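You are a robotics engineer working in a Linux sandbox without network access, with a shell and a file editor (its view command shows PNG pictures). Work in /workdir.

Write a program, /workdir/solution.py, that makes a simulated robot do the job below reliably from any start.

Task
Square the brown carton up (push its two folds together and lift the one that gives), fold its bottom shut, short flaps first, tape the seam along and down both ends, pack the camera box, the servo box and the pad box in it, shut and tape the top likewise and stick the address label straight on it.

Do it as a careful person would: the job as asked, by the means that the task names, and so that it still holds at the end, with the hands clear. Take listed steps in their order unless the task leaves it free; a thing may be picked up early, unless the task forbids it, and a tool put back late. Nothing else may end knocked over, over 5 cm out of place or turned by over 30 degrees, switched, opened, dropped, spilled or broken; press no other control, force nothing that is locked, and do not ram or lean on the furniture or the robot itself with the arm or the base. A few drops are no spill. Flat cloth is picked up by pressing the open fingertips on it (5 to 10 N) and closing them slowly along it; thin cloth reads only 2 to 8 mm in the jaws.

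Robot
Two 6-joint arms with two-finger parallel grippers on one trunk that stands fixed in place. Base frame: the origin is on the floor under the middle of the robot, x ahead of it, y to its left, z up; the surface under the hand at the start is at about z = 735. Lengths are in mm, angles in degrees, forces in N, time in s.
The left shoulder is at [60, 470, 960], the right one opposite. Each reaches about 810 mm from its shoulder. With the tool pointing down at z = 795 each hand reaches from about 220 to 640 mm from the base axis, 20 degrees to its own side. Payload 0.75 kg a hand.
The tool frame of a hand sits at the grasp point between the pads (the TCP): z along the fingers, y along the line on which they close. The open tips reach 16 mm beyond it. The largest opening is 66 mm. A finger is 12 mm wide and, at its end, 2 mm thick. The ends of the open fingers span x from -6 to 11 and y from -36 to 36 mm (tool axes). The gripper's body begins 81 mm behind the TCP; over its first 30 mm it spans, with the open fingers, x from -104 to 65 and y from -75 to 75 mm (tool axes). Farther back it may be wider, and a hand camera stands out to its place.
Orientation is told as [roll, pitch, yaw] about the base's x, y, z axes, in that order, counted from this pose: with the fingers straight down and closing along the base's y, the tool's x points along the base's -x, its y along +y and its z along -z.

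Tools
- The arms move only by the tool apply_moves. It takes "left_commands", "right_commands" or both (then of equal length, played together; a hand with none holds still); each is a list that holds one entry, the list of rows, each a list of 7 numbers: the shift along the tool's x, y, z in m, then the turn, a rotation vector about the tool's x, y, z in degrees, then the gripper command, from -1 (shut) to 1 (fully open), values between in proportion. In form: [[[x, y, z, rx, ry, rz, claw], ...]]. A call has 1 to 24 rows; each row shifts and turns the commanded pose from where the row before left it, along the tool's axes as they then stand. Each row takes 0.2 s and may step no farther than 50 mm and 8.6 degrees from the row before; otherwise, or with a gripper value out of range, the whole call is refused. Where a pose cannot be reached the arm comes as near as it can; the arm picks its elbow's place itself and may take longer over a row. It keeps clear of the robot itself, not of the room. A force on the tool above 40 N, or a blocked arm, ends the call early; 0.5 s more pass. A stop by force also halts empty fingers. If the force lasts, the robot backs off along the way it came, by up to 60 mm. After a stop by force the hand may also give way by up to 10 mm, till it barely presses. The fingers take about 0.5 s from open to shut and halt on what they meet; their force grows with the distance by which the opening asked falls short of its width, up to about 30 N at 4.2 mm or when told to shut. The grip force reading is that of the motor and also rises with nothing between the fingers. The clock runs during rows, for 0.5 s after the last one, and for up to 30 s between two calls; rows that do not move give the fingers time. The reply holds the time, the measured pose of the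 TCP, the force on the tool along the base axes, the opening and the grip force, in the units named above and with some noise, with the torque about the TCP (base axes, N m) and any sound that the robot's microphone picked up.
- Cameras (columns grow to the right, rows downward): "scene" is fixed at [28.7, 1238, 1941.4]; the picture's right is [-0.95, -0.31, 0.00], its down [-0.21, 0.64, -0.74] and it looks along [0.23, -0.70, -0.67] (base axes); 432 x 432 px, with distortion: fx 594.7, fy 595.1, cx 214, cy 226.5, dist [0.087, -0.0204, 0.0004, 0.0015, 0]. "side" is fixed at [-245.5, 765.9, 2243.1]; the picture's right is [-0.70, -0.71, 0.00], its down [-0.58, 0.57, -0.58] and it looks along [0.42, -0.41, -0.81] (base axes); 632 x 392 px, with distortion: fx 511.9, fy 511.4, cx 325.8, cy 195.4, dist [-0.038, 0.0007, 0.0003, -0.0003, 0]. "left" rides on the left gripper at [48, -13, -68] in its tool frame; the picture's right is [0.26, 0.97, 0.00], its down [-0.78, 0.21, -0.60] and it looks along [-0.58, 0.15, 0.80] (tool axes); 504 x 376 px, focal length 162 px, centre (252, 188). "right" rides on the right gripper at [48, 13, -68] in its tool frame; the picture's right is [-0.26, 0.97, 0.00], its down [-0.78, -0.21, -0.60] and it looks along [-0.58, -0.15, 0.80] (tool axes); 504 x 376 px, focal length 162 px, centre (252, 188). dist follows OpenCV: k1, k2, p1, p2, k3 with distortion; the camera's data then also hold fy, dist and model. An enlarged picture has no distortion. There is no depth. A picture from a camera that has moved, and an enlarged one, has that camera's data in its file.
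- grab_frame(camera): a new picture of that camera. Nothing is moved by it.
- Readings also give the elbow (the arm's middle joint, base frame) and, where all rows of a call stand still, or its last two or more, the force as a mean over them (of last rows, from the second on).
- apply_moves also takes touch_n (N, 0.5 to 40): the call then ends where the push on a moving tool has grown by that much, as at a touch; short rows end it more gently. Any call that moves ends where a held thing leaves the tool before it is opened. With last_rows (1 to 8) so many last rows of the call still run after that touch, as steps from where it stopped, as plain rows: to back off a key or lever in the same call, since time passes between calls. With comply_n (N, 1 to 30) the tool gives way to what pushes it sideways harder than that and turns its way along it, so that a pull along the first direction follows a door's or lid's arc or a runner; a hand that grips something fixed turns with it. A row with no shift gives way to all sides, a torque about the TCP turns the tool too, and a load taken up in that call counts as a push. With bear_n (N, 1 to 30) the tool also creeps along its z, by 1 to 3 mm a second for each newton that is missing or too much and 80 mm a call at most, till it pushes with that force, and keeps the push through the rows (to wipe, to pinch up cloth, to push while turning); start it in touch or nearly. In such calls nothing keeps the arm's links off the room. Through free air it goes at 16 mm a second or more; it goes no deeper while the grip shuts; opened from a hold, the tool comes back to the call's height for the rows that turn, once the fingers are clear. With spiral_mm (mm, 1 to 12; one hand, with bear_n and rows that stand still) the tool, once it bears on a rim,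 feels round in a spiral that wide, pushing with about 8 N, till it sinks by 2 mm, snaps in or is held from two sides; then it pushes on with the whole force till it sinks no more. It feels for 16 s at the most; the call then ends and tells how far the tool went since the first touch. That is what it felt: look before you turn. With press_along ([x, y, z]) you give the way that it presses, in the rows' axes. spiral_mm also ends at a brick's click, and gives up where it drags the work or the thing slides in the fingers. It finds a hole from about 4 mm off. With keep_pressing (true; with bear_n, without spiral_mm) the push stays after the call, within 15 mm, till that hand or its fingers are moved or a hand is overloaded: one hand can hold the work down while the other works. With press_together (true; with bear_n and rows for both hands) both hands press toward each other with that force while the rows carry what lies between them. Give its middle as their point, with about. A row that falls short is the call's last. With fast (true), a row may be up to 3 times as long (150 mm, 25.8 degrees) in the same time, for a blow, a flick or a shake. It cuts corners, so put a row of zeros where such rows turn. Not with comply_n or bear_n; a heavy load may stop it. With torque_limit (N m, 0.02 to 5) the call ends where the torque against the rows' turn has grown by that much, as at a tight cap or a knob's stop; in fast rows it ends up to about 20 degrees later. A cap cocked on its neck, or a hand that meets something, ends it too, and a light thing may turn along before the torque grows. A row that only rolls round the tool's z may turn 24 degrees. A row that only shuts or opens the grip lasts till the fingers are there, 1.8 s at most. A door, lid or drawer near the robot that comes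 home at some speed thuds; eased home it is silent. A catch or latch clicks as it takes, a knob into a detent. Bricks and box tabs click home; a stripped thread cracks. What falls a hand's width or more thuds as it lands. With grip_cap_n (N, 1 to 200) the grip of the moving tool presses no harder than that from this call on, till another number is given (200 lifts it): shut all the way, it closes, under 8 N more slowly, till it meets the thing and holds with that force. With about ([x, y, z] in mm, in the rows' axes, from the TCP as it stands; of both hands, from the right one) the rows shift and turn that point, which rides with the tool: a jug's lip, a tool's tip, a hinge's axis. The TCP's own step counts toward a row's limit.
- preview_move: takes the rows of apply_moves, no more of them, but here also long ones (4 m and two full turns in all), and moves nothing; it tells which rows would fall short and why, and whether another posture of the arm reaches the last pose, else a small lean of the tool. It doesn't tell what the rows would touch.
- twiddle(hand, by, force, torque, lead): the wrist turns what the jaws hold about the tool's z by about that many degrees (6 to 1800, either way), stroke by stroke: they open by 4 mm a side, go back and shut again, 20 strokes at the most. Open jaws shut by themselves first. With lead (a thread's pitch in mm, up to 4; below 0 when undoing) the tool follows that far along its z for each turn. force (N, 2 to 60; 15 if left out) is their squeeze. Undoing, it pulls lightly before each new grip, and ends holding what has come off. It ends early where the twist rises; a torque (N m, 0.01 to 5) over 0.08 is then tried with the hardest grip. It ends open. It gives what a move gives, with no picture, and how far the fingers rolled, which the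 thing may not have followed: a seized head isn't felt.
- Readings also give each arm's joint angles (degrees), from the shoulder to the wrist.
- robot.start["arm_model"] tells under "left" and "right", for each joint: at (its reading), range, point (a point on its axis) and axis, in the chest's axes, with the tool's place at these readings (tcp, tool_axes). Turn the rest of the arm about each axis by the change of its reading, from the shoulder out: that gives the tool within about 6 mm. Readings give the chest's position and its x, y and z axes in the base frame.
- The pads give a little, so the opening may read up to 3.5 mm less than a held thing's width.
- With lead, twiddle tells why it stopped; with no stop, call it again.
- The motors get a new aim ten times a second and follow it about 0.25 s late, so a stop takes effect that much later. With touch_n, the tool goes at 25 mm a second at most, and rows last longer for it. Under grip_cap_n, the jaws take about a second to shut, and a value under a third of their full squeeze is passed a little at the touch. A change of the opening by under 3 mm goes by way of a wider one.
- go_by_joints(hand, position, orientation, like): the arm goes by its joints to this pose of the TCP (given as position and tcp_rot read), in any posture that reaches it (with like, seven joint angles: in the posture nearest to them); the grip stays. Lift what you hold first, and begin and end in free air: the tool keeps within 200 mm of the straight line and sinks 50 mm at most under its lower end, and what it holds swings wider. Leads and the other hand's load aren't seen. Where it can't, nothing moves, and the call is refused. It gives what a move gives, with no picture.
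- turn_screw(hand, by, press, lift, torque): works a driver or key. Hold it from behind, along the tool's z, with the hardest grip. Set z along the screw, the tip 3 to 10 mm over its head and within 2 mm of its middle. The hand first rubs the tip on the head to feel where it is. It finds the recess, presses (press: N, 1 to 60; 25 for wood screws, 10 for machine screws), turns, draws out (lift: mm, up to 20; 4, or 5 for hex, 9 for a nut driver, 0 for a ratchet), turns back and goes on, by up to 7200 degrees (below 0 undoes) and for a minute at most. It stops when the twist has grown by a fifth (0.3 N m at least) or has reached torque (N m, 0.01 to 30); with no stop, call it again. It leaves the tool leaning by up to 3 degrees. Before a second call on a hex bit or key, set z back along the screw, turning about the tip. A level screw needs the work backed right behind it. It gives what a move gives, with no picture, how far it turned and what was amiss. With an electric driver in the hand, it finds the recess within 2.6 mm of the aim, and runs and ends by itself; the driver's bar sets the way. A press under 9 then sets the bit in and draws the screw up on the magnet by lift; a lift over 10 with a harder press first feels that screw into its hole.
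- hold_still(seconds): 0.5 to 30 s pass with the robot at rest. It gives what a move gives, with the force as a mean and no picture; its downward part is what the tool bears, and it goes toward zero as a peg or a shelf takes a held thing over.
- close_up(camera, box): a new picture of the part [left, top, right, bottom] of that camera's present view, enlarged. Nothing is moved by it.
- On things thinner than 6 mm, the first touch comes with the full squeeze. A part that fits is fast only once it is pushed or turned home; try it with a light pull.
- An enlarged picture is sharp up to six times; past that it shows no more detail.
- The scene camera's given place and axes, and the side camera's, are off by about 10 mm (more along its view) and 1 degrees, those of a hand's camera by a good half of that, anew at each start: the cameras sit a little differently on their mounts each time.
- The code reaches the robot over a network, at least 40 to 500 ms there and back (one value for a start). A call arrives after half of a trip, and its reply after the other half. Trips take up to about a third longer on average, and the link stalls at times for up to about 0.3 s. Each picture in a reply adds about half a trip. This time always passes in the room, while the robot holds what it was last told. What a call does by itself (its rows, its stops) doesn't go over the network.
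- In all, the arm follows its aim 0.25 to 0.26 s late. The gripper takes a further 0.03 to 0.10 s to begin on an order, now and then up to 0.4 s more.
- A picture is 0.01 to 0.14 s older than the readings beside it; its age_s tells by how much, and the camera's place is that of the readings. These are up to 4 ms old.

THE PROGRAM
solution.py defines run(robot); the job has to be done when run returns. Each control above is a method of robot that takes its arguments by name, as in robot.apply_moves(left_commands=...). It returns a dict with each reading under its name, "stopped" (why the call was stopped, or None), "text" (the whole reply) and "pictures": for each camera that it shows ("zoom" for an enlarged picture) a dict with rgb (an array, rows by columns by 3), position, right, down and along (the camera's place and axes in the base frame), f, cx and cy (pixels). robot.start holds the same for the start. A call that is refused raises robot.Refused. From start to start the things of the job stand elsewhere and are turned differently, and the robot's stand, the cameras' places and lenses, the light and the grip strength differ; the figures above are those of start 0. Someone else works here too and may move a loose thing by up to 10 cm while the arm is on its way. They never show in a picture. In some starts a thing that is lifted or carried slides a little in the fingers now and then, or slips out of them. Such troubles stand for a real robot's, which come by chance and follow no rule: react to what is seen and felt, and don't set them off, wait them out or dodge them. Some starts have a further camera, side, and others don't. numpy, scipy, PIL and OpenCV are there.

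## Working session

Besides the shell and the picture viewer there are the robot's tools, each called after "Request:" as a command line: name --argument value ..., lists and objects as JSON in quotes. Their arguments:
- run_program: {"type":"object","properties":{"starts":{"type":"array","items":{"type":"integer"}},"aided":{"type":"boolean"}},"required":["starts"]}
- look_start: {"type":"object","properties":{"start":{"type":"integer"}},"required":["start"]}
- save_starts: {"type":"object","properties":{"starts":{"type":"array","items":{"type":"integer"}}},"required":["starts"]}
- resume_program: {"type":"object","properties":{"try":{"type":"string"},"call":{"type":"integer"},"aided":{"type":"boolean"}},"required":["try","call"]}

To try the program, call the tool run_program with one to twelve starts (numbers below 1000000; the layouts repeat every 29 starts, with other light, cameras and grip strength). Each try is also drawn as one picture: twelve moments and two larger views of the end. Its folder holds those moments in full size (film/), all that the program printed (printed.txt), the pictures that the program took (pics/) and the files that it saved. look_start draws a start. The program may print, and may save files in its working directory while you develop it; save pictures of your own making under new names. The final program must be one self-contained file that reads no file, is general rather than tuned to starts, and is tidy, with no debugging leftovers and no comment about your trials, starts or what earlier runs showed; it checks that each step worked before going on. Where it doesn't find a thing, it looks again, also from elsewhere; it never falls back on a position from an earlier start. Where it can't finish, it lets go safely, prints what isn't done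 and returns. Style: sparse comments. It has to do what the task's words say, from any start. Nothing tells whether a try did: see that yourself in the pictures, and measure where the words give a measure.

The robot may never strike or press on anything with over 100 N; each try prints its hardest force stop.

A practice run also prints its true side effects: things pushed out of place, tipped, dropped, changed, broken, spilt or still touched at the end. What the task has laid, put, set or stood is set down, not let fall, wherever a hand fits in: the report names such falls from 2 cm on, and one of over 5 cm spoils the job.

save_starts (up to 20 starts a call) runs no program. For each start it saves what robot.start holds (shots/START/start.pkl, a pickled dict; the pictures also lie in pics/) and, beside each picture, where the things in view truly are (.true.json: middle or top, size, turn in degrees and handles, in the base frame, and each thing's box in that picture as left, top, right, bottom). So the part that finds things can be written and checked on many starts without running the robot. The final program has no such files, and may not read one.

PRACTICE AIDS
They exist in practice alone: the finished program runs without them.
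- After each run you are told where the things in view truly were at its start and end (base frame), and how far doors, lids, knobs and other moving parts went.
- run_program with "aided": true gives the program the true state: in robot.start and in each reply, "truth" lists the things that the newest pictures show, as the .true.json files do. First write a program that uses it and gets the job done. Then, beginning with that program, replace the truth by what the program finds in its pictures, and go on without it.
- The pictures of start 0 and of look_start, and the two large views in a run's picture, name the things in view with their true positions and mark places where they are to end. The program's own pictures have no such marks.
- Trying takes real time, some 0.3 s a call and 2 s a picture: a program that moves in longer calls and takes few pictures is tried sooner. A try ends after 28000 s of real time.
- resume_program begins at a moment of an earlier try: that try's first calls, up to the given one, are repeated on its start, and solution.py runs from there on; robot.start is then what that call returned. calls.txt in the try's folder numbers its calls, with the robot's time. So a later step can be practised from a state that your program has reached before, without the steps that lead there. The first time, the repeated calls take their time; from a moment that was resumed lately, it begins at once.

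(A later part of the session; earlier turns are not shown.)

Request:
run_program --starts '[1,4,9,5,6,8,10,16,2,12]' --aided true

```text
start 1: the program ran to its end; ended at 1269 s after 710 calls; force stops 0; side effects: none; picture: runs/089_start1/film.png
truly, at the start (base frame, mm): brown carton middle [412.0, 195.0, 737.0], turned -110.0 degrees; camera box middle [352.0, 493.0, 752.0], turned 26.0 degrees; brown carton inside top [370.0, 210.0, 813.0], turned -110.0 degrees; servo box middle [380.0, 396.0, 755.0], turned 8.0 degrees; pad box middle [489.0, 375.0, 751.0], turned -33.0 degrees; address label middle [415.0, -287.0, 810.0], turned -89.0 degrees; brown carton back wall middle [360.0, 54.0, 746.0], turned to 178.0 degrees (shut 90.0, open 0.0); brown carton right wall middle [348.0, 21.0, 739.0], turned to 2.0 degrees (shut 90.0, open 0.0); brown carton back top flap middle [444.0, 24.0, 746.0], turned to 0.0 degrees (shut 90.0, open 0.0); brown carton right top flap middle [428.0, -8.0, 739.0], turned to -0.0 degrees (shut 90.0, open 0.0); brown carton back bottom flap middle [277.0, 85.0, 746.0], turned to 0.0 degrees (shut 90.0, open 0.0); red tape gun middle [511.0, -131.0, 764.0], turned 5.0 degrees; brown carton front top flap middle [495.0, 164.0, 737.0], turned to 0.0 degrees (shut 90.0, open 0.0); brown carton front bottom flap middle [329.0, 226.0, 737.0], turned to 0.0 degrees (shut 90.0, open 0.0); brown carton left wall middle [424.0, 228.0, 743.0], turned to 2.0 degrees (shut 90.0, open 0.0); brown carton left top flap middle [504.0, 199.0, 743.0], turned to 0.0 degrees (shut 90.0, open 0.0)
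truly, at the end (base frame, mm): brown carton middle [301.0, -43.0, 787.0], turned 136.0 degrees; camera box middle [383.0, -2.0, 759.0], turned 46.0 degrees; servo box middle [309.0, 4.0, 761.0], turned 46.0 degrees; pad box middle [363.0, 62.0, 757.0], turned 47.0 degrees; address label middle [331.0, -8.0, 840.0], turned -134.0 degrees; label feeder middle [447.0, -287.0, 772.0], turned -89.0 degrees; brown carton right top flap middle [301.0, 65.0, 834.0], turned to 89.9 degrees (shut 90.0, open 0.0); brown carton right wall middle [274.0, 91.0, 787.0], turned to 88.8 degrees (shut 90.0, open 0.0); brown carton back top flap middle [380.0, 42.0, 838.0], turned to 90.2 degrees (shut 90.0, open 0.0); brown carton left top flap middle [406.0, -39.0, 834.0], turned to 89.9 degrees (shut 90.0, open 0.0); brown carton front top flap middle [328.0, -16.0, 838.0], turned to 90.2 degrees (shut 90.0, open 0.0); brown carton back wall middle [406.0, 69.0, 787.0], turned to 91.2 degrees (shut 90.0, open 0.0); brown carton left wall middle [434.0, -65.0, 787.0], turned to 88.8 degrees (shut 90.0, open 0.0); red tape gun middle [534.0, -143.0, 764.0], turned 6.0 degrees; brown carton back bottom flap middle [380.0, 42.0, 737.0], turned to 90.0 degrees (shut 90.0, open 0.0); brown carton left bottom flap middle [406.0, -39.0, 740.0], turned to 89.7 degrees (shut 90.0, open 0.0)
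truly, parts that move: brown carton back wall turns from 90 (shut) to 0 (open) degrees: 178 at the start, 45 to 178 on the way, 91.2 at the end; brown carton right wall turns from 90 (shut) to 0 (open) degrees: 2 at the start, 2 to 135 on the way, 88.8 at the end; brown carton back top flap turns from 90 (shut) to 0 (open) degrees: 0 at the start, -82.4 to 90.3 on the way, 90.2 at the end; brown carton right top flap turns from 90 (shut) to 0 (open) degrees: -0 at the start, -0 to 143.1 on the way, 89.9 at the end; brown carton back bottom flap turns from 90 (shut) to 0 (open) degrees: 0 at the start, -1.1 to 90.3 on the way, 90 at the end; brown carton front top flap turns from 90 (shut) to 0 (open) degrees: 0 at the start, -86.5 to 90.3 on the way, 90.2 at the end; brown carton front bottom flap turns from 90 (shut) to 0 (open) degrees: 0 at the start, 0 to 90.3 on the way, 90 at the end; brown carton left wall turns from 90 (shut) to 0 (open) degrees: 2 at the start, 2 to 135 on the way, 88.8 at the end

start 4: the program ran to its end; ended at 1123 s after 692 calls; force stops 0; side effects: none; picture: runs/089_start4/film.png
truly, at the start (base frame, mm): brown carton middle [535.0, 175.0, 737.0], turned -90.0 degrees; camera box middle [738.0, 374.0, 752.0], turned -7.0 degrees; brown carton inside top [490.0, 175.0, 813.0], turned -90.0 degrees; servo box middle [447.0, 454.0, 755.0], turned 118.0 degrees; pad box middle [556.0, 370.0, 751.0], turned -69.0 degrees; address label middle [503.0, -335.0, 810.0], turned -90.0 degrees; brown carton back bottom flap middle [446.0, 25.0, 746.0], turned to 0.0 degrees (shut 90.0, open 0.0); brown carton right bottom flap middle [450.0, -10.0, 739.0], turned to -0.0 degrees (shut 90.0, open 0.0); brown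 carton back wall middle [535.0, 25.0, 746.0], turned to 178.0 degrees (shut 90.0, open 0.0); brown carton right wall middle [535.0, -10.0, 739.0], turned to 2.0 degrees (shut 90.0, open 0.0); brown carton left bottom flap middle [450.0, 210.0, 743.0], turned to 0.0 degrees (shut 90.0, open 0.0); brown carton front bottom flap middle [446.0, 175.0, 737.0], turned to 0.0 degrees (shut 90.0, open 0.0); red tape gun middle [544.0, -186.0, 764.0], turned 2.0 degrees; brown carton left wall middle [535.0, 210.0, 743.0], turned to 2.0 degrees (shut 90.0, open 0.0); brown carton right top flap middle [620.0, -10.0, 739.0], turned to -0.0 degrees (shut 90.0, open 0.0); brown carton back top flap middle [624.0, 25.0, 746.0], turned to 0.0 degrees (shut 90.0, open 0.0)
truly, at the end (base frame, mm): brown carton middle [350.0, -83.0, 787.0], turned 141.0 degrees; camera box middle [429.0, -33.0, 759.0], turned -128.0 degrees; brown carton inside top [398.0, -23.0, 743.0], turned 141.0 degrees; pad box middle [402.0, 27.0, 757.0], turned 51.0 degrees; address label middle [378.0, -48.0, 840.0], turned -129.0 degrees; brown carton front top flap middle [374.0, -54.0, 838.0], turned to 90.2 degrees (shut 90.0, open 0.0); label feeder middle [536.0, -335.0, 772.0], turned -90.0 degrees; brown carton left top flap middle [454.0, -69.0, 834.0], turned to 89.9 degrees (shut 90.0, open 0.0); brown carton right top flap middle [340.0, 24.0, 834.0], turned to 89.9 degrees (shut 90.0, open 0.0); brown carton right wall middle [310.0, 48.0, 787.0], turned to 89.0 degrees (shut 90.0, open 0.0); brown carton left wall middle [484.0, -93.0, 787.0], turned to 89.0 degrees (shut 90.0, open 0.0); brown carton back top flap middle [421.0, 8.0, 838.0], turned to 90.2 degrees (shut 90.0, open 0.0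); brown carton back wall middle [445.0, 38.0, 787.0], turned to 91.0 degrees (shut 90.0, open 0.0); red tape gun middle [544.0, -185.0, 764.0], turned 1.0 degrees; brown carton front bottom flap middle [374.0, -54.0, 737.0], turned to 90.0 degrees (shut 90.0, open 0.0); brown carton left bottom flap middle [454.0, -69.0, 740.0], turned to 89.7 degrees (shut 90.0, open 0.0)
truly, parts that move: brown carton back bottom flap turns from 90 (shut) to 0 (open) degrees: 0 at the start, -1.7 to 90.3 on the way, 90 at the end; brown carton right bottom flap turns from 90 (shut) to 0 (open) degrees: -0 at the start, -0 to 143.1 on the way, 89.7 at the end; brown carton back wall turns from 90 (shut) to 0 (open) degrees: 178 at the start, 45 to 178 on the way, 91 at the end; brown carton right wall turns from 90 (shut) to 0 (open) degrees: 2 at the start, 2 to 135 on the way, 89 at the end; brown carton left bottom flap turns from 90 (shut) to 0 (open) degrees: 0 at the start, 0 to 143.2 on the way, 89.7 at the end; brown carton front bottom flap turns from 90 (shut) to 0 (open) degrees: 0 at the start, 0 to 90.3 on the way, 90 at the end; brown carton left wall turns from 90 (shut) to 0 (open) degrees: 2 at the start, 2 to 135 on the way, 89 at the end; brown carton right top flap turns from 90 (shut) to 0 (open) degrees: -0 at the start, -0.2 to 142.6 on the way, 89.9 at the end

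start 9: the program ran to its end; ended at 1006 s after 732 calls; force stops 0; side effects: none; picture: runs/089_start9/film.png
truly, at the start (base frame, mm): brown carton middle [501.0, 212.0, 737.0], turned -89.0 degrees; camera box middle [471.0, 402.0, 752.0], turned -40.0 degrees; brown carton inside top [457.0, 212.0, 813.0], turned -89.0 degrees; servo box middle [471.0, 516.0, 755.0], turned -68.0 degrees; pad box middle [687.0, 331.0, 751.0], turned 162.0 degrees; address label middle [452.0, -326.0, 810.0], turned -78.0 degrees; brown carton back bottom flap middle [415.0, 61.0, 746.0], turned to 0.0 degrees (shut 90.0, open 0.0); brown carton left bottom flap middle [416.0, 246.0, 743.0], turned to 0.0 degrees (shut 90.0, open 0.0); brown carton left wall middle [501.0, 248.0, 743.0], turned to 2.0 degrees (shut 90.0, open 0.0); brown carton back wall middle [503.0, 63.0, 746.0], turned to 178.0 degrees (shut 90.0, open 0.0); brown carton front bottom flap middle [412.0, 211.0, 737.0], turned to 0.0 degrees (shut 90.0, open 0.0); brown carton left top flap middle [586.0, 249.0, 743.0], turned to 0.0 degrees (shut 90.0, open 0.0); red tape gun middle [523.0, -133.0, 764.0], turned -10.0 degrees; brown carton front top flap middle [590.0, 214.0, 737.0], turned to 0.0 degrees (shut 90.0, open 0.0); brown carton back top flap middle [592.0, 64.0, 746.0], turned to 0.0 degrees (shut 90.0, open 0.0); ball of twine middle [535.0, 670.0, 770.0], turned -90.0 degrees
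truly, at the end (base frame, mm): brown carton middle [366.0, 204.0, 52.0], turned 120.0 degrees; camera box middle [421.0, 281.0, 24.0], turned -146.0 degrees; servo box middle [361.0, 302.0, 27.0], turned -149.0 degrees; pad box middle [422.0, 341.0, 23.0], turned -149.0 degrees; address label middle [452.0, -326.0, 810.0], turned -78.0 degrees; label feeder middle [484.0, -320.0, 772.0], turned -78.0 degrees; red tape gun middle [494.0, -185.0, 764.0], turned 0.0 degrees
truly, parts that move: brown carton back bottom flap turns from 90 (shut) to 0 (open) degrees: 0 at the start, -1.4 to 90.3 on the way, 90 at the end; brown carton left bottom flap turns from 90 (shut) to 0 (open) degrees: 0 at the start, 0 to 142.9 on the way, 89.7 at the end; brown carton left wall turns from 90 (shut) to 0 (open) degrees: 2 at the start, 2 to 135 on the way, 88.8 at the end; brown carton back wall turns from 90 (shut) to 0 (open) degrees: 178 at the start, 45 to 178 on the way, 91.2 at the end; brown carton front bottom flap turns from 90 (shut) to 0 (open) degrees: 0 at the start, 0 to 90.3 on the way, 90 at the end; brown carton left top flap turns from 90 (shut) to 0 (open) degrees: 0 at the start, 0 to 144.7 on the way, 90 at the end; brown carton front top flap turns from 90 (shut) to 0 (open) degrees: 0 at the start, -86.2 to 90.3 on the way, 90.3 at the end; brown carton back top flap turns from 90 (shut) to 0 (open) degrees: 0 at the start, -86.7 to 90.3 on the way, 90.3 at the end

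start 5: the program ran to its end; ended at 774 s after 559 calls; force stops 0; side effects: none; picture: runs/089_start5/film.png
truly, at the start (base frame, mm): brown carton middle [352.0, 107.0, 737.0], turned -62.0 degrees; camera box middle [372.0, 333.0, 752.0], turned 22.0 degrees; brown carton inside top [312.0, 86.0, 813.0], turned -62.0 degrees; servo box middle [490.0, 302.0, 755.0], turned -31.0 degrees; pad box middle [570.0, 131.0, 751.0], turned 144.0 degrees; address label middle [333.0, -451.0, 810.0], turned -81.0 degrees; brown carton back bottom flap middle [343.0, -67.0, 746.0], turned to 0.0 degrees (shut 90.0, open 0.0); brown carton right bottom flap middle [363.0, -97.0, 739.0], turned to -0.0 degrees (shut 90.0, open 0.0); brown carton back wall middle [422.0, -26.0, 746.0], turned to 178.0 degrees (shut 90.0, open 0.0); brown carton right wall middle [438.0, -57.0, 739.0], turned to 2.0 degrees (shut 90.0, open 0.0); brown carton left top flap middle [411.0, 177.0, 743.0], turned to 0.0 degrees (shut 90.0, open 0.0); brown carton left wall middle [336.0, 138.0, 743.0], turned to 2.0 degrees (shut 90.0, open 0.0); brown carton front top flap middle [431.0, 148.0, 737.0], turned to 0.0 degrees (shut 90.0, open 0.0); brown carton front bottom flap middle [273.0, 65.0, 737.0], turned to 0.0 degrees (shut 90.0, open 0.0); brown carton back top flap middle [500.0, 15.0, 746.0], turned to 0.0 degrees (shut 90.0, open 0.0); brown carton right top flap middle [513.0, -18.0, 739.0], turned to -0.0 degrees (shut 90.0, open 0.0)
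truly, at the end (base frame, mm): brown carton middle [337.0, -79.0, 861.0], turned -39.0 degrees; camera box middle [306.0, 369.0, 752.0], turned 23.0 degrees; brown carton inside top [385.0, -19.0, 906.0], turned -39.0 degrees; servo box middle [526.0, 314.0, 755.0], turned -28.0 degrees; pad box middle [545.0, 188.0, 751.0], turned 145.0 degrees; address label middle [333.0, -451.0, 810.0], turned -81.0 degrees; brown carton front bottom flap middle [355.0, -57.0, 938.0], turned to 47.7 degrees (shut 90.0, open 0.0); label feeder middle [365.0, -446.0, 772.0], turned -81.0 degrees; brown carton right bottom flap middle [444.0, -66.0, 910.0], turned to 87.8 degrees (shut 90.0, open 0.0); brown carton left bottom flap middle [329.0, 26.0, 910.0], turned to 87.6 degrees (shut 90.0, open 0.0); red tape gun middle [454.0, -257.0, 764.0], turned 7.0 degrees; brown carton left wall middle [299.0, 50.0, 861.0], turned to 89.0 degrees (shut 90.0, open 0.0); brown carton right wall middle [474.0, -90.0, 861.0], turned to 89.0 degrees (shut 90.0, open 0.0); brown carton back bottom flap middle [417.0, 16.0, 936.0], turned to 51.1 degrees (shut 90.0, open 0.0); brown carton back wall middle [436.0, 39.0, 861.0], turned to 91.0 degrees (shut 90.0, open 0.0); ball of twine middle [435.0, 520.0, 770.0], turned -90.0 degrees
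truly, parts that move: brown carton back bottom flap turns from 90 (shut) to 0 (open) degrees: 0 at the start, -0.6 to 89.5 on the way, 51.1 at the end; brown carton right bottom flap turns from 90 (shut) to 0 (open) degrees: -0 at the start, -0 to 143.1 on the way, 87.8 at the end; brown carton back wall turns from 90 (shut) to 0 (open) degrees: 178 at the start, 45 to 178 on the way, 91 at the end; brown carton right wall turns from 90 (shut) to 0 (open) degrees: 2 at the start, 2 to 135 on the way, 89 at the end; brown carton left top flap turns from 90 (shut) to 0 (open) degrees: 0 at the start, 0 to 0 on the way, -0 at the end; brown carton left wall turns from 90 (shut) to 0 (open) degrees: 2 at the start, 2 to 135 on the way, 89 at the end; brown carton front top flap turns from 90 (shut) to 0 (open) degrees: 0 at the start, 0 to 1.7 on the way, 1.7 at the end; brown carton front bottom flap turns from 90 (shut) to 0 (open) degrees: 0 at the start, 0 to 84.2 on the way, 47.7 at the end

start 6: the program ran to its end; ended at 1103 s after 587 calls; force stops 0; side effects: none; picture: runs/089_start6/film.png
truly, at the start (base frame, mm): brown carton middle [535.0, 175.0, 737.0], turned -90.0 degrees; camera box middle [591.0, 466.0, 752.0], turned -102.0 degrees; brown carton inside top [490.0, 175.0, 813.0], turned -90.0 degrees; servo box middle [380.0, 458.0, 755.0], turned 71.0 degrees; pad box middle [717.0, 330.0, 751.0], turned 27.0 degrees; address label middle [503.0, -335.0, 810.0], turned -90.0 degrees; brown carton left bottom flap middle [450.0, 210.0, 743.0], turned to 0.0 degrees (shut 90.0, open 0.0); ball of twine middle [535.0, 620.0, 770.0], turned -90.0 degrees; brown carton left wall middle [535.0, 210.0, 743.0], turned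 to 2.0 degrees (shut 90.0, open 0.0); brown carton front bottom flap middle [446.0, 175.0, 737.0], turned to 0.0 degrees (shut 90.0, open 0.0); brown carton back bottom flap middle [446.0, 25.0, 746.0], turned to 0.0 degrees (shut 90.0, open 0.0); brown carton right bottom flap middle [450.0, -10.0, 739.0], turned to -0.0 degrees (shut 90.0, open 0.0); brown carton left top flap middle [620.0, 210.0, 743.0], turned to 0.0 degrees (shut 90.0, open 0.0); brown carton back wall middle [535.0, 25.0, 746.0], turned to 178.0 degrees (shut 90.0, open 0.0); brown carton right wall middle [535.0, -10.0, 739.0], turned to 2.0 degrees (shut 90.0, open 0.0); brown carton front top flap middle [624.0, 175.0, 737.0], turned to 0.0 degrees (shut 90.0, open 0.0)
truly, at the end (base frame, mm): brown carton middle [357.0, -75.0, 787.0], turned 139.0 degrees; camera box middle [439.0, -29.0, 759.0], turned -130.0 degrees; brown carton inside top [408.0, -17.0, 743.0], turned 139.0 degrees; servo box middle [361.0, -25.0, 761.0], turned 49.0 degrees; pad box middle [414.0, 34.0, 757.0], turned 50.0 degrees; address label middle [503.0, -335.0, 810.0], turned -90.0 degrees; brown carton front top flap middle [338.0, -96.0, 863.0], turned to -49.2 degrees (shut 90.0, open 0.0); label feeder middle [536.0, -335.0, 772.0], turned -90.0 degrees; brown carton back top flap middle [475.0, 65.0, 863.0], turned to -48.7 degrees (shut 90.0, open 0.0); brown carton left top flap middle [462.0, -65.0, 836.0], turned to 87.8 degrees (shut 90.0, open 0.0); brown carton right top flap middle [352.0, 34.0, 837.0], turned to 86.1 degrees (shut 90.0, open 0.0); brown carton right wall middle [323.0, 58.0, 787.0], turned to 88.6 degrees (shut 90.0, open 0.0); brown carton left wall middle [491.0, -89.0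, 787.0], turned to 88.6 degrees (shut 90.0, open 0.0); red tape gun middle [545.0, -205.0, 764.0], turned -8.0 degrees; brown carton back wall middle [456.0, 43.0, 787.0], turned to 91.4 degrees (shut 90.0, open 0.0); brown carton front bottom flap middle [383.0, -46.0, 737.0], turned to 90.0 degrees (shut 90.0, open 0.0)
truly, parts that move: brown carton left bottom flap turns from 90 (shut) to 0 (open) degrees: 0 at the start, 0 to 143.6 on the way, 89.7 at the end; brown carton left wall turns from 90 (shut) to 0 (open) degrees: 2 at the start, 2 to 135 on the way, 88.6 at the end; brown carton front bottom flap turns from 90 (shut) to 0 (open) degrees: 0 at the start, 0 to 90.3 on the way, 90 at the end; brown carton back bottom flap turns from 90 (shut) to 0 (open) degrees: 0 at the start, -1.3 to 90.3 on the way, 90 at the end; brown carton right bottom flap turns from 90 (shut) to 0 (open) degrees: -0 at the start, -0 to 143.6 on the way, 89.7 at the end; brown carton left top flap turns from 90 (shut) to 0 (open) degrees: 0 at the start, 0 to 145 on the way, 87.8 at the end; brown carton back wall turns from 90 (shut) to 0 (open) degrees: 178 at the start, 45 to 178 on the way, 91.4 at the end; brown carton right wall turns from 90 (shut) to 0 (open) degrees: 2 at the start, 2 to 135 on the way, 88.6 at the end

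start 8: the program ran to its end; ended at 495 s after 344 calls; force stops 2, the hardest at 40 N; side effects: none; picture: runs/089_start8/film.png
truly, at the start (base frame, mm): brown carton middle [458.0, 158.0, 737.0], turned -71.0 degrees; camera box middle [631.0, 278.0, 752.0], turned 85.0 degrees; brown carton inside top [415.0, 143.0, 813.0], turned -71.0 degrees; servo box middle [480.0, 388.0, 755.0], turned 170.0 degrees; pad box middle [737.0, 291.0, 751.0], turned -172.0 degrees; address label middle [492.0, -415.0, 810.0], turned -77.0 degrees; brown carton back bottom flap middle [422.0, -13.0, 746.0], turned to 0.0 degrees (shut 90.0, open 0.0); brown carton left wall middle [446.0, 191.0, 743.0], turned to 2.0 degrees (shut 90.0, open 0.0); brown carton right bottom flap middle [437.0, -45.0, 739.0], turned to -0.0 degrees (shut 90.0, open 0.0); brown carton left top flap middle [526.0, 219.0, 743.0], turned to 0.0 degrees (shut 90.0, open 0.0); brown carton left bottom flap middle [366.0, 163.0, 743.0], turned to 0.0 degrees (shut 90.0, open 0.0); brown carton front bottom flap middle [374.0, 129.0, 737.0], turned to 0.0 degrees (shut 90.0, open 0.0); brown carton front top flap middle [542.0, 187.0, 737.0], turned to 0.0 degrees (shut 90.0, open 0.0); brown carton back wall middle [506.0, 16.0, 746.0], turned to 178.0 degrees (shut 90.0, open 0.0); ball of twine middle [535.0, 570.0, 770.0], turned -90.0 degrees; brown carton right wall middle [518.0, -17.0, 739.0], turned to 2.0 degrees (shut 90.0, open 0.0)
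truly, at the end (base frame, mm): brown carton middle [463.0, 284.0, 737.0], turned -84.0 degrees; camera box middle [617.0, 329.0, 752.0], turned 91.0 degrees; brown carton inside top [419.0, 279.0, 813.0], turned -84.0 degrees; servo box middle [504.0, 457.0, 755.0], turned 180.0 degrees; pad box middle [616.0, 435.0, 751.0], turned -158.0 degrees; address label middle [492.0, -415.0, 810.0], turned -77.0 degrees; brown carton back bottom flap middle [377.0, 259.0, 890.0], turned to 0.0 degrees (shut 90.0, open 0.0); brown carton back wall middle [465.0, 268.0, 890.0], turned to 96.2 degrees (shut 90.0, open 0.0); brown carton left bottom flap middle [368.0, 378.0, 813.0], turned to 0.0 degrees (shut 90.0, open 0.0); brown carton left wall middle [452.0, 387.0, 813.0], turned to 83.8 degrees (shut 90.0, open 0.0); brown carton back top flap middle [553.0, 277.0, 890.0], turned to 0.0 degrees (shut 90.0, open 0.0); brown carton right bottom flap middle [391.0, 156.0, 813.0], turned to -0.0 degrees (shut 90.0, open 0.0); brown carton front bottom flap middle [375.0, 275.0, 737.0], turned to 0.1 degrees (shut 90.0, open 0.0); brown carton right wall middle [476.0, 165.0, 813.0], turned to 83.8 degrees (shut 90.0, open 0.0); brown carton left top flap middle [537.0, 395.0, 813.0], turned to 0.8 degrees (shut 90.0, open 0.0); label feeder middle [524.0, -407.0, 772.0], turned -77.0 degrees
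truly, parts that move: brown carton back bottom flap turns from 90 (shut) to 0 (open) degrees: 0 at the start, 0 to 0 on the way, 0 at the end; brown carton left wall turns from 90 (shut) to 0 (open) degrees: 2 at the start, 2 to 135.1 on the way, 83.8 at the end; brown carton right bottom flap turns from 90 (shut) to 0 (open) degrees: -0 at the start, -0 to -0 on the way, -0 at the end; brown carton left top flap turns from 90 (shut) to 0 (open) degrees: 0 at the start, 0 to 0.8 on the way, 0.8 at the end; brown carton left bottom flap turns from 90 (shut) to 0 (open) degrees: 0 at the start, 0 to 0 on the way, 0 at the end; brown carton front bottom flap turns from 90 (shut) to 0 (open) degrees: 0 at the start, 0 to 0.1 on the way, 0.1 at the end; brown carton front top flap turns from 90 (shut) to 0 (open) degrees: 0 at the start, 0 to 0.7 on the way, 0.7 at the end; brown carton back wall turns from 90 (shut) to 0 (open) degrees: 178 at the start, 45 to 178 on the way, 96.2 at the end

start 10: the program ran to its end; ended at 1096 s after 670 calls; force stops 0; side effects: none; picture: runs/089_start10/film.png
truly, at the start (base frame, mm): camera box middle [453.0, 480.0, 752.0], turned -126.0 degrees; brown carton inside top [390.0, 175.0, 813.0], turned -90.0 degrees; servo box middle [336.0, 438.0, 755.0], turned 123.0 degrees; pad box middle [397.0, 343.0, 751.0], turned 92.0 degrees; address label middle [403.0, -335.0, 810.0], turned -90.0 degrees; brown carton back bottom flap middle [346.0, 25.0, 746.0], turned to 0.0 degrees (shut 90.0, open 0.0); brown carton right bottom flap middle [350.0, -10.0, 739.0], turned to -0.0 degrees (shut 90.0, open 0.0); brown carton back wall middle [435.0, 25.0, 746.0], turned to 178.0 degrees (shut 90.0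, open 0.0); brown carton right wall middle [435.0, -10.0, 739.0], turned to 2.0 degrees (shut 90.0, open 0.0); brown carton front bottom flap middle [346.0, 175.0, 737.0], turned to 0.0 degrees (shut 90.0, open 0.0); brown carton left bottom flap middle [350.0, 210.0, 743.0], turned to 0.0 degrees (shut 90.0, open 0.0); brown carton back top flap middle [524.0, 25.0, 746.0], turned to 0.0 degrees (shut 90.0, open 0.0); brown carton right top flap middle [520.0, -10.0, 739.0], turned to -0.0 degrees (shut 90.0, open 0.0); brown carton left wall middle [435.0, 210.0, 743.0], turned to 2.0 degrees (shut 90.0, open 0.0); red tape gun middle [444.0, -186.0, 764.0], turned 2.0 degrees; brown carton front top flap middle [524.0, 175.0, 737.0], turned to 0.0 degrees (shut 90.0, open 0.0)
truly, at the end (base frame, mm): brown carton middle [312.0, -55.0, 787.0], turned 140.0 degrees; camera box middle [390.0, -6.0, 758.0], turned -130.0 degrees; brown carton inside top [362.0, 4.0, 743.0], turned 140.0 degrees; servo box middle [314.0, -4.0, 761.0], turned 51.0 degrees; address label middle [346.0, -18.0, 840.0], turned -124.0 degrees; label feeder middle [436.0, -335.0, 772.0], turned -90.0 degrees; brown carton right top flap middle [305.0, 52.0, 834.0], turned to 89.9 degrees (shut 90.0, open 0.0); red tape gun middle [470.0, -202.0, 764.0], turned 1.0 degrees; brown carton back top flap middle [385.0, 35.0, 838.0], turned to 90.2 degrees (shut 90.0, open 0.0); brown carton right wall middle [275.0, 76.0, 787.0], turned to 89.2 degrees (shut 90.0, open 0.0); brown carton front top flap middle [337.0, -26.0, 838.0], turned to 90.2 degrees (shut 90.0, open 0.0); brown carton left top flap middle [417.0, -43.0, 834.0], turned to 89.9 degrees (shut 90.0, open 0.0); brown carton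 back wall middle [410.0, 64.0, 787.0], turned to 90.8 degrees (shut 90.0, open 0.0); brown carton left wall middle [447.0, -67.0, 787.0], turned to 89.2 degrees (shut 90.0, open 0.0); ball of twine middle [435.0, 620.0, 770.0], turned -90.0 degrees; brown carton back bottom flap middle [385.0, 35.0, 737.0], turned to 90.0 degrees (shut 90.0, open 0.0)
truly, parts that move: brown carton back bottom flap turns from 90 (shut) to 0 (open) degrees: 0 at the start, -1.3 to 90.3 on the way, 90 at the end; brown carton right bottom flap turns from 90 (shut) to 0 (open) degrees: -0 at the start, -0 to 143.2 on the way, 89.7 at the end; brown carton back wall turns from 90 (shut) to 0 (open) degrees: 178 at the start, 45 to 178 on the way, 90.8 at the end; brown carton right wall turns from 90 (shut) to 0 (open) degrees: 2 at the start, 2 to 135 on the way, 89.2 at the end; brown carton front bottom flap turns from 90 (shut) to 0 (open) degrees: 0 at the start, -0.2 to 90.3 on the way, 90 at the end; brown carton left bottom flap turns from 90 (shut) to 0 (open) degrees: 0 at the start, 0 to 143.1 on the way, 89.7 at the end; brown carton back top flap turns from 90 (shut) to 0 (open) degrees: 0 at the start, -84.3 to 90.3 on the way, 90.2 at the end; brown carton right top flap turns from 90 (shut) to 0 (open) degrees: -0 at the start, -0 to 142.4 on the way, 89.9 at the end

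start 16: the program ran to its end; ended at 946 s after 646 calls; force stops 0; side effects: none; picture: runs/089_start16/film.png
truly, at the start (base frame, mm): camera box middle [433.0, 341.0, 752.0], turned -151.0 degrees; brown carton inside top [424.0, 24.0, 813.0], turned -91.0 degrees; servo box middle [288.0, 236.0, 755.0], turned -103.0 degrees; pad box middle [475.0, 235.0, 751.0], turned 114.0 degrees; address label middle [397.0, -483.0, 810.0], turned -88.0 degrees; brown carton left bottom flap middle [384.0, 60.0, 743.0], turned to 0.0 degrees (shut 90.0, open 0.0); brown carton left wall middle [469.0, 59.0, 743.0], turned to 2.0 degrees (shut 90.0, open 0.0); brown carton front bottom flap middle [380.0, 25.0, 737.0], turned to 0.0 degrees (shut 90.0, open 0.0); brown carton left top flap middle [554.0, 58.0, 743.0], turned to 0.0 degrees (shut 90.0, open 0.0); brown carton back bottom flap middle [378.0, -125.0, 746.0], turned to 0.0 degrees (shut 90.0, open 0.0); brown carton right bottom flap middle [382.0, -160.0, 739.0], turned to -0.0 degrees (shut 90.0, open 0.0); brown carton front top flap middle [557.0, 23.0, 737.0], turned to 0.0 degrees (shut 90.0, open 0.0); ball of twine middle [435.0, 470.0, 770.0], turned -90.0 degrees; brown carton back wall middle [467.0, -126.0, 746.0], turned to 178.0 degrees (shut 90.0, open 0.0); brown carton right wall middle [467.0, -161.0, 739.0], turned to 2.0 degrees (shut 90.0, open 0.0); leaflet middle [691.0, 29.0, 868.0], turned -89.0 degrees
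truly, at the end (base frame, mm): brown carton middle [353.0, -91.0, 787.0], turned 143.0 degrees; brown carton inside top [399.0, -30.0, 743.0], turned 143.0 degrees; servo box middle [354.0, -42.0, 761.0], turned -127.0 degrees; pad box middle [401.0, 20.0, 757.0], turned 53.0 degrees; address label middle [381.0, -51.0, 840.0], turned -127.0 degrees; ball of twine middle [435.0, 470.0, 770.0], turned -90.0 degrees; label feeder middle [430.0, -481.0, 772.0], turned -88.0 degrees; brown carton front top flap middle [376.0, -60.0, 838.0], turned to 90.2 degrees (shut 90.0, open 0.0); brown carton left top flap middle [457.0, -74.0, 834.0], turned to 89.9 degrees (shut 90.0, open 0.0); red tape gun middle [509.0, -329.0, 764.0], turned -1.0 degrees; brown carton right top flap middle [340.0, 15.0, 834.0], turned to 89.9 degrees (shut 90.0, open 0.0); brown carton left wall middle [488.0, -96.0, 787.0], turned to 89.4 degrees (shut 90.0, open 0.0); brown carton right wall middle [309.0, 38.0, 787.0], turned to 89.4 degrees (shut 90.0, open 0.0); brown carton back top flap middle [421.0, 2.0, 838.0], turned to 90.2 degrees (shut 90.0, open 0.0); brown carton back wall middle [444.0, 33.0, 787.0], turned to 90.6 degrees (shut 90.0, open 0.0); brown carton front bottom flap middle [376.0, -60.0, 737.0], turned to 90.0 degrees (shut 90.0, open 0.0)
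truly, parts that move: brown carton left bottom flap turns from 90 (shut) to 0 (open) degrees: 0 at the start, 0 to 142.6 on the way, 89.7 at the end; brown carton left wall turns from 90 (shut) to 0 (open) degrees: 2 at the start, 2 to 135 on the way, 89.4 at the end; brown carton front bottom flap turns from 90 (shut) to 0 (open) degrees: 0 at the start, 0 to 90.3 on the way, 90 at the end; brown carton left top flap turns from 90 (shut) to 0 (open) degrees: 0 at the start, 0 to 139 on the way, 89.9 at the end; brown carton back bottom flap turns from 90 (shut) to 0 (open) degrees: 0 at the start, -1.2 to 90.3 on the way, 90 at the end; brown carton right bottom flap turns from 90 (shut) to 0 (open) degrees: -0 at the start, -0 to 143.5 on the way, 89.7 at the end; brown carton front top flap turns from 90 (shut) to 0 (open) degrees: 0 at the start, -87 to 90.3 on the way, 90.2 at the end; brown carton back wall turns from 90 (shut) to 0 (open) degrees: 178 at the start, 45 to 178 on the way, 90.6 at the end

start 2: the program ran to its end; ended at 1056 s after 699 calls; force stops 0; side effects: none; picture: runs/089_start2/film.png
truly, at the start (base frame, mm): brown carton middle [371.0, 203.0, 737.0], turned -53.0 degrees; camera box middle [435.0, 428.0, 752.0], turned -157.0 degrees; brown carton inside top [335.0, 177.0, 813.0], turned -53.0 degrees; servo box middle [564.0, 275.0, 755.0], turned -160.0 degrees; pad box middle [576.0, 361.0, 751.0], turned -3.0 degrees; address label middle [504.0, -429.0, 810.0], turned -64.0 degrees; brown carton back bottom flap middle [389.0, 30.0, 746.0], turned to 0.0 degrees (shut 90.0, open 0.0); brown carton front bottom flap middle [300.0, 150.0, 737.0], turned to 0.0 degrees (shut 90.0, open 0.0);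 brown carton left bottom flap middle [282.0, 181.0, 743.0], turned to 0.0 degrees (shut 90.0, open 0.0); ball of twine middle [435.0, 570.0, 770.0], turned -90.0 degrees; brown carton back wall middle [460.0, 83.0, 746.0], turned to 178.0 degrees (shut 90.0, open 0.0); brown carton left wall middle [350.0, 231.0, 743.0], turned to 2.0 degrees (shut 90.0, open 0.0); brown carton left top flap middle [418.0, 282.0, 743.0], turned to 0.0 degrees (shut 90.0, open 0.0); brown carton front top flap middle [442.0, 256.0, 737.0], turned to 0.0 degrees (shut 90.0, open 0.0); brown carton back top flap middle [532.0, 136.0, 746.0], turned to 0.0 degrees (shut 90.0, open 0.0); red tape gun middle [476.0, -205.0, 764.0], turned 7.0 degrees
truly, at the end (base frame, mm): brown carton middle [339.0, -71.0, 787.0], turned 143.0 degrees; camera box middle [412.0, -21.0, 758.0], turned -127.0 degrees; brown carton inside top [385.0, -10.0, 743.0], turned 143.0 degrees; servo box middle [347.0, -27.0, 763.0], turned 54.0 degrees; pad box middle [382.0, 37.0, 757.0], turned 53.0 degrees; address label middle [364.0, -28.0, 840.0], turned -127.0 degrees; brown carton right top flap middle [326.0, 36.0, 834.0], turned to 90.0 degrees (shut 90.0, open 0.0); brown carton front top flap middle [362.0, -40.0, 838.0], turned to 90.3 degrees (shut 90.0, open 0.0); red tape gun middle [472.0, -205.0, 764.0], turned 7.0 degrees; label feeder middle [534.0, -415.0, 772.0], turned -64.0 degrees; brown carton left top flap middle [443.0, -54.0, 834.0], turned to 90.0 degrees (shut 90.0, open 0.0); brown carton right wall middle [296.0, 59.0, 787.0], turned to 89.1 degrees (shut 90.0, open 0.0); brown carton back top flap middle [407.0, 22.0, 838.0], turned to 90.3 degrees (shut 90.0, open 0.0); brown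 carton back wall middle [430.0, 53.0, 787.0], turned to 90.9 degrees (shut 90.0, open 0.0); brown carton left wall middle [474.0, -77.0, 787.0], turned to 89.1 degrees (shut 90.0, open 0.0); ball of twine middle [435.0, 570.0, 770.0], turned -90.0 degrees
truly, parts that move: brown carton back bottom flap turns from 90 (shut) to 0 (open) degrees: 0 at the start, -1 to 90.3 on the way, 90 at the end; brown carton front bottom flap turns from 90 (shut) to 0 (open) degrees: 0 at the start, 0 to 90.3 on the way, 90 at the end; brown carton left bottom flap turns from 90 (shut) to 0 (open) degrees: 0 at the start, 0 to 143.6 on the way, 89.7 at the end; brown carton back wall turns from 90 (shut) to 0 (open) degrees: 178 at the start, 45 to 178 on the way, 90.9 at the end; brown carton left wall turns from 90 (shut) to 0 (open) degrees: 2 at the start, 2 to 135 on the way, 89.1 at the end; brown carton left top flap turns from 90 (shut) to 0 (open) degrees: 0 at the start, 0 to 144.2 on the way, 90 at the end; brown carton front top flap turns from 90 (shut) to 0 (open) degrees: 0 at the start, -88.7 to 90.4 on the way, 90.3 at the end; brown carton back top flap turns from 90 (shut) to 0 (open) degrees: 0 at the start, -90.4 to 90.4 on the way, 90.3 at the end

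start 12: the program ran to its end; ended at 375 s after 323 calls; force stops 0; side effects: none; picture: runs/089_start12/film.png
truly, at the start (base frame, mm): brown carton middle [326.0, 100.0, 737.0], turned -69.0 degrees; camera box middle [515.0, 306.0, 752.0], turned -172.0 degrees; brown carton inside top [284.0, 85.0, 813.0], turned -69.0 degrees; servo box middle [312.0, 285.0, 755.0], turned 100.0 degrees; pad box middle [298.0, 437.0, 751.0], turned -41.0 degrees; address label middle [453.0, -420.0, 810.0], turned -101.0 degrees; brown carton back bottom flap middle [297.0, -71.0, 746.0], turned to 0.0 degrees (shut 90.0, open 0.0); brown carton right bottom flap middle [313.0, -103.0, 739.0], turned to -0.0 degrees (shut 90.0, open 0.0); brown carton back wall middle [379.0, -39.0, 746.0], turned to 178.0 degrees (shut 90.0, open 0.0); brown carton right wall middle [392.0, -72.0, 739.0], turned to 2.0 degrees (shut 90.0, open 0.0); brown carton front bottom flap middle [243.0, 69.0, 737.0], turned to 0.0 degrees (shut 90.0, open 0.0); brown carton left bottom flap middle [234.0, 103.0, 743.0], turned to 0.0 degrees (shut 90.0, open 0.0); ball of twine middle [385.0, 570.0, 770.0], turned -90.0 degrees; brown carton back top flap middle [462.0, -8.0, 746.0], turned to 0.0 degrees (shut 90.0, open 0.0); brown carton left wall middle [313.0, 133.0, 743.0], turned to 2.0 degrees (shut 90.0, open 0.0); brown carton left top flap middle [392.0, 164.0, 743.0], turned to 0.0 degrees (shut 90.0, open 0.0)
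truly, at the end (base frame, mm): camera box middle [554.0, 304.0, 752.0], turned -170.0 degrees; brown carton inside top [287.0, 262.0, 813.0], turned -91.0 degrees; servo box middle [526.0, 401.0, 755.0], turned 121.0 degrees; pad box middle [314.0, 456.0, 751.0], turned -37.0 degrees; address label middle [453.0, -420.0, 810.0], turned -101.0 degrees; brown carton left wall middle [332.0, 304.0, 772.0], turned to 24.7 degrees (shut 90.0, open 0.0); brown carton left bottom flap middle [247.0, 305.0, 772.0], turned to -0.0 degrees (shut 90.0, open 0.0); brown carton left top flap middle [417.0, 302.0, 772.0], turned to -0.6 degrees (shut 90.0, open 0.0); brown carton back wall middle [329.0, 125.0, 803.0], turned to 155.3 degrees (shut 90.0, open 0.0); brown carton back bottom flap middle [240.0, 126.0, 803.0], turned to 0.0 degrees (shut 90.0, open 0.0); brown carton front bottom flap middle [243.0, 263.0, 737.0], turned to 0.4 degrees (shut 90.0, open 0.0); brown carton back top flap middle [418.0, 123.0, 803.0], turned to 0.0 degrees (shut 90.0, open 0.0); red tape gun middle [461.0, -243.0, 764.0], turned 9.0 degrees; brown carton front top flap middle [420.0, 260.0, 737.0], turned to 0.9 degrees (shut 90.0, open 0.0); label feeder middle [485.0, -426.0, 772.0], turned -101.0 degrees; brown carton right wall middle [328.0, 82.0, 768.0], turned to 24.7 degrees (shut 90.0, open 0.0)
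truly, parts that move: brown carton back bottom flap turns from 90 (shut) to 0 (open) degrees: 0 at the start, 0 to 0 on the way, 0 at the end; brown carton right bottom flap turns from 90 (shut) to 0 (open) degrees: -0 at the start, -0.1 to -0 on the way, -0.1 at the end; brown carton back wall turns from 90 (shut) to 0 (open) degrees: 178 at the start, 86.1 to 178 on the way, 155.3 at the end; brown carton right wall turns from 90 (shut) to 0 (open) degrees: 2 at the start, 2 to 93.9 on the way, 24.7 at the end; brown carton front bottom flap turns from 90 (shut) to 0 (open) degrees: 0 at the start, 0 to 0.4 on the way, 0.4 at the end; brown carton left bottom flap turns from 90 (shut) to 0 (open) degrees: 0 at the start, 0 to 0 on the way, -0 at the end; brown carton back top flap turns from 90 (shut) to 0 (open) degrees: 0 at the start, 0 to 0 on the way, 0 at the end; brown carton left wall turns from 90 (shut) to 0 (open) degrees: 2 at the start, 2 to 93.9 on the way, 24.7 at the end
```

```bash
cd /workdir; W=190 dev/L 089 | grep -E "^##|TROUBLE|STOP|REACH|FAILED|CRASH|END|label_on|is_bottom" 
```

```text
## 089_start1/log.txt
   is_bottom_up True [[40, -96, 105, -92], [96, 97, 105, 65], [99, 99, 107, 103], [119, 0, 61, 0], [0, 50, 0, 0]]
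   is_bottom_up False [[0, -13, -3, 0], [1, 0, -1, 0], [2, -2, 0, 0], [0, 0, -1, 0], [0, 0, 0, 0]]
   label_on None TRUE [415.0, -287.0, 810.0] -89.0 tilt 0
   label_on [-28.5 -38.7  -6.7] TRUE [333.0, -9.0, 840.0] -134.0 tilt 0
   label_on [-29.7 -38.9  -6.9] TRUE [332.0, -8.0, 840.0] -134.0 tilt 0
   TROUBLE the label does not lie straight on the top ['stick_label:1943']
   label_on [ -1.1 -31.8   0.2] TRUE [332.0, -8.0, 840.0] -134.0 tilt 0
   label_on [ -0.8 -32.1   0.2] TRUE [332.0, -8.0, 840.0] -134.0 tilt 0
   label_on [ -1.2 -32.7   0.1] TRUE [331.0, -8.0, 840.0] -134.0 tilt 0
===== END call 710, 1267s
## 089_start10/log.txt
   is_bottom_up True [[53, 92, 102, 103], [96, 94, 94, 105], [98, 98, 69, 107], [118, 0, 0, 0], [0, 44, 88, 0]]
   is_bottom_up False [[2, -6, -8, 0], [7, 2, 23, -2], [1, 0, 15, 0], [-1, 0, 0, 0], [0, 0, -2, 0]]
   TROUBLE the tape has parted ['tape:1810', 'tape_near_end:1781', 'lay:1748']
   label_on None TRUE [403.0, -335.0, 810.0] -90.0 tilt 0
   label_on [-29.2 -33.6   0.7] TRUE [345.0, -16.0, 840.0] -124.0 tilt 0
   label_on [-27.9 -34.3   0.6] TRUE [346.0, -18.0, 840.0] -124.0 tilt 0
===== END call 670, 1095s
## 089_start12/log.txt
   TROUBLE the right hand is held back ['square:1551', 'bend_past_square:1530', 'go:727']
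  . 160 200s a  l [372 284 836] e[  0.3  -8.9 -24.5] r0.7 F[-2  2  1] o0.1  STOP stopped in row 5 (right hand): the held thing left the tool; the commanded pose is now the measured one 
  . 292 336s a  l [349 363 782] e[ 0.4 -0.6  1.4] r0.3 F[2 0 2] o0.0 r [325  -9 809] e[-0.6  0.8  5.7] r0.2 F[-1 -3  3] o24.0   REACH right hand out of reach, approached as far as the arm ca
  . 293 337s a  l [349 380 773] e[ -1.2 -19.2   4.4] r18.7 F[0 0 3] o0.0 r [330 124 891] e[  -5.7 -131.8  -77.1] r28.4 F[-2 -4  4] o24.0   REACH right hand out of reach, approached as far as
   TROUBLE the right hand is held back ['square:1551', 'bend_past_square:1530', 'go:727']
  . 314 362s a  l [349 365 782] e[ 0.3 -0.1  1.3] r0.2 F[1 1 2] o0.0 r [325  -7 809] e[-0.6  1.2  5.9] r0.2 F[-2 -2  3] o23.9   REACH right hand out of reach, approached as far as the arm ca
  . 315 363s a  l [349 382 773] e[ -1.3 -18.7   5.4] r18.7 F[1 1 2] o0.0 r [330 126 891] e[  -6.  -132.4  -76.7] r28.6 F[-2 -2  4] o23.9   REACH right hand out of reach, approached as far as
   TROUBLE the right hand is held back ['square:1551', 'bend_past_square:1530', 'go:727']
===== FAILED square the carton
## 089_start16/log.txt
   is_bottom_up True [[73, -87, 101, 107], [91, 108, 99, 107], [94, 107, 104, 107], [115, 0, 0, 0], [0, 53, 0, 0]]
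   is_bottom_up False [[3, 2, 3, -2], [8, 0, -3, 0], [0, 0, -10, -2], [2, 0, 0, 0], [0, 0, 2, 0]]
   TROUBLE the tape has parted ['tape:1810', 'tape_near_end:1781', 'lay:1748']
   label_on None TRUE [397.0, -483.0, 810.0] -88.0 tilt 0
   label_on [ -0.9 -30.4   0.6] TRUE [380.0, -49.0, 840.0] -127.0 tilt 0
   label_on [  0.9 -32.3   0.5] TRUE [381.0, -51.0, 840.0] -127.0 tilt 0
===== END call 646, 946s
## 089_start2/log.txt
   is_bottom_up True [[49, -86, 108, 81], [90, 85, 111, 90], [94, 91, 114, 98], [117, 0, 110, 0], [0, 45, 0, 0]]
   is_bottom_up False [[1, -3, -9, 0], [-6, 0, 0, 10], [4, -3, 1, 30], [0, 0, 0, 0], [0, 0, 0, 2]]
  . 435 635s a  l [469 138 964] e[ 95.7 131.9   6.2] r108.1 F[-7  2 -1] o0.2  STOP stopped in row 10 (left hand): the held thing left the tool; the commanded pose is now the measured one 
   TROUBLE stopped in row 10 (left hand): the held thing left the tool; the commanded pose is now the measured one ['pack:1872', 'go:727', 'send:706']
   TROUBLE the servo box is not between the fingers ['pack:1869']
   label_on None TRUE [504.0, -429.0, 810.0] -64.0 tilt 0
   label_on [ -5.5 -28.9   0.7] TRUE [361.0, -19.0, 840.0] -127.0 tilt 0
   label_on [  3.3 -34.1   0.8] TRUE [364.0, -28.0, 840.0] -127.0 tilt 0
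===== END call 699, 1055s
## 089_start4/log.txt
   is_bottom_up True [[50, -100, 76, 94], [89, 95, 98, 99], [90, 96, 95, 103], [116, 0, 118, 0], [0, 55, 0, 0]]
   is_bottom_up False [[2, -9, 3, -7], [-5, -2, 4, -3], [0, -1, -2, -8], [-1, 0, 2, 0], [0, 0, 0, 0]]
   label_on None TRUE [503.0, -335.0, 810.0] -90.0 tilt 0
   label_on [ -0.2 -33.4  -0.2] TRUE [378.0, -46.0, 840.0] -129.0 tilt 0
   label_on [  1.  -34.8  -0.4] TRUE [378.0, -48.0, 840.0] -129.0 tilt 0
===== END call 692, 1121s
## 089_start5/log.txt
   TROUBLE the gun does not stay firm in the fingers ['tape:1804', 'take_gun:1724']
   TROUBLE the gun does not stay firm in the fingers ['tape:1804', 'take_gun:1724']
   TROUBLE the gun does not stay firm in the fingers ['tape:1804', 'take_gun:1724']
===== FAILED tape the bottom
## 089_start6/log.txt
   is_bottom_up True [[64, -92, 85, -43], [82, 97, 80, 0], [84, 99, 92, 40], [117, 0, 0, 108], [0, 65, 59, 0]]
   is_bottom_up False [[0, -5, -1, 0], [-1, -1, 0, 0], [5, -2, 0, -2], [-3, 0, 0, 0], [0, 0, -2, 0]]
   TROUBLE a short flap still stands ['fold_short_flaps:1610']
   TROUBLE a short flap still stands ['fold_short_flaps:1610']
   TROUBLE a short flap still stands ['fold_short_flaps:1610']
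===== FAILED fold the short top flaps
## 089_start8/log.txt
   TROUBLE the left hand is held back ['square:1551', 'bend_past_square:1536', 'go:727']
  . 231 348s a  l [451 376 899] e[  5.1 -31.1 -36.1] r3.6 F[-1  3  6] o0.0  STOP stopped in row 2 (left hand): the force on the tool passed its limit at 40 N (the readings are from after the
  . 259 395s a  l [466 365 832] e[  3.6 -22.   30.3] r3.2 F[-2  2  7] o0.1  STOP stopped in row 17 (left hand): the force on the tool passed its limit at 40 N (the readings are from after th
   TROUBLE stopped in row 17 (left hand): the force on the tool passed its limit at 40 N (the readings are from after the stop); the commanded pose is now the measured one ['square:1551', 'b
  . 284 423s a  l [429 111 912] e[ 32.3 289.1 -32.3] r29.7 F[-4 -1  2] o65.6 r [ 429 -143  916] e[  28.5  288.2 -105. ] r26.4 F[-2 -4  0] o66.2  STOP stopped in row 5 (right hand): the arm w
   TROUBLE stopped in row 5 (right hand): the arm was blocked; the commanded pose is now the measured one ['stand_up:1586', 'tip_over:1574', 'go:727']
   TROUBLE the right hand cannot reach [473. 173. 894.] ['stand_up:1585', 'square:1551', 'bend_past_square:1530']
   TROUBLE the right hand cannot reach [473. 173. 894.] ['stand_up:1585', 'square:1551', 'bend_past_square:1530']
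===== FAILED stand it bottom up
## 089_start9/log.txt
   is_bottom_up True [[18, -79, -87, 108], [92, 95, 107, 106], [94, 93, 110, 110], [119, 0, 0, 0], [0, 43, 0, 0]]
   is_bottom_up False [[2, -11, -99, 1], [-4, -1, -1, -8], [4, 0, 0, 7], [0, 0, 0, 0], [0, 0, 0, 0]]
   TROUBLE a short flap still stands ['fold_short_flaps:1610']
   TROUBLE the tape has parted ['tape:1809', 'tape_seam:1773', 'lay:1748']
   TROUBLE in locate the carton is not as it should be
   TROUBLE in locate the carton is not as it should be
   TROUBLE the carton is not as it should be ['tape:1801', 'g:2022', 'locate:1313']
   TROUBLE in locate the carton is not as it should be
   TROUBLE in locate the carton is not as it should be
   TROUBLE the carton is not as it should be ['tape:1801', 'g:2022', 'locate:1313']
===== FAILED tape the top
```

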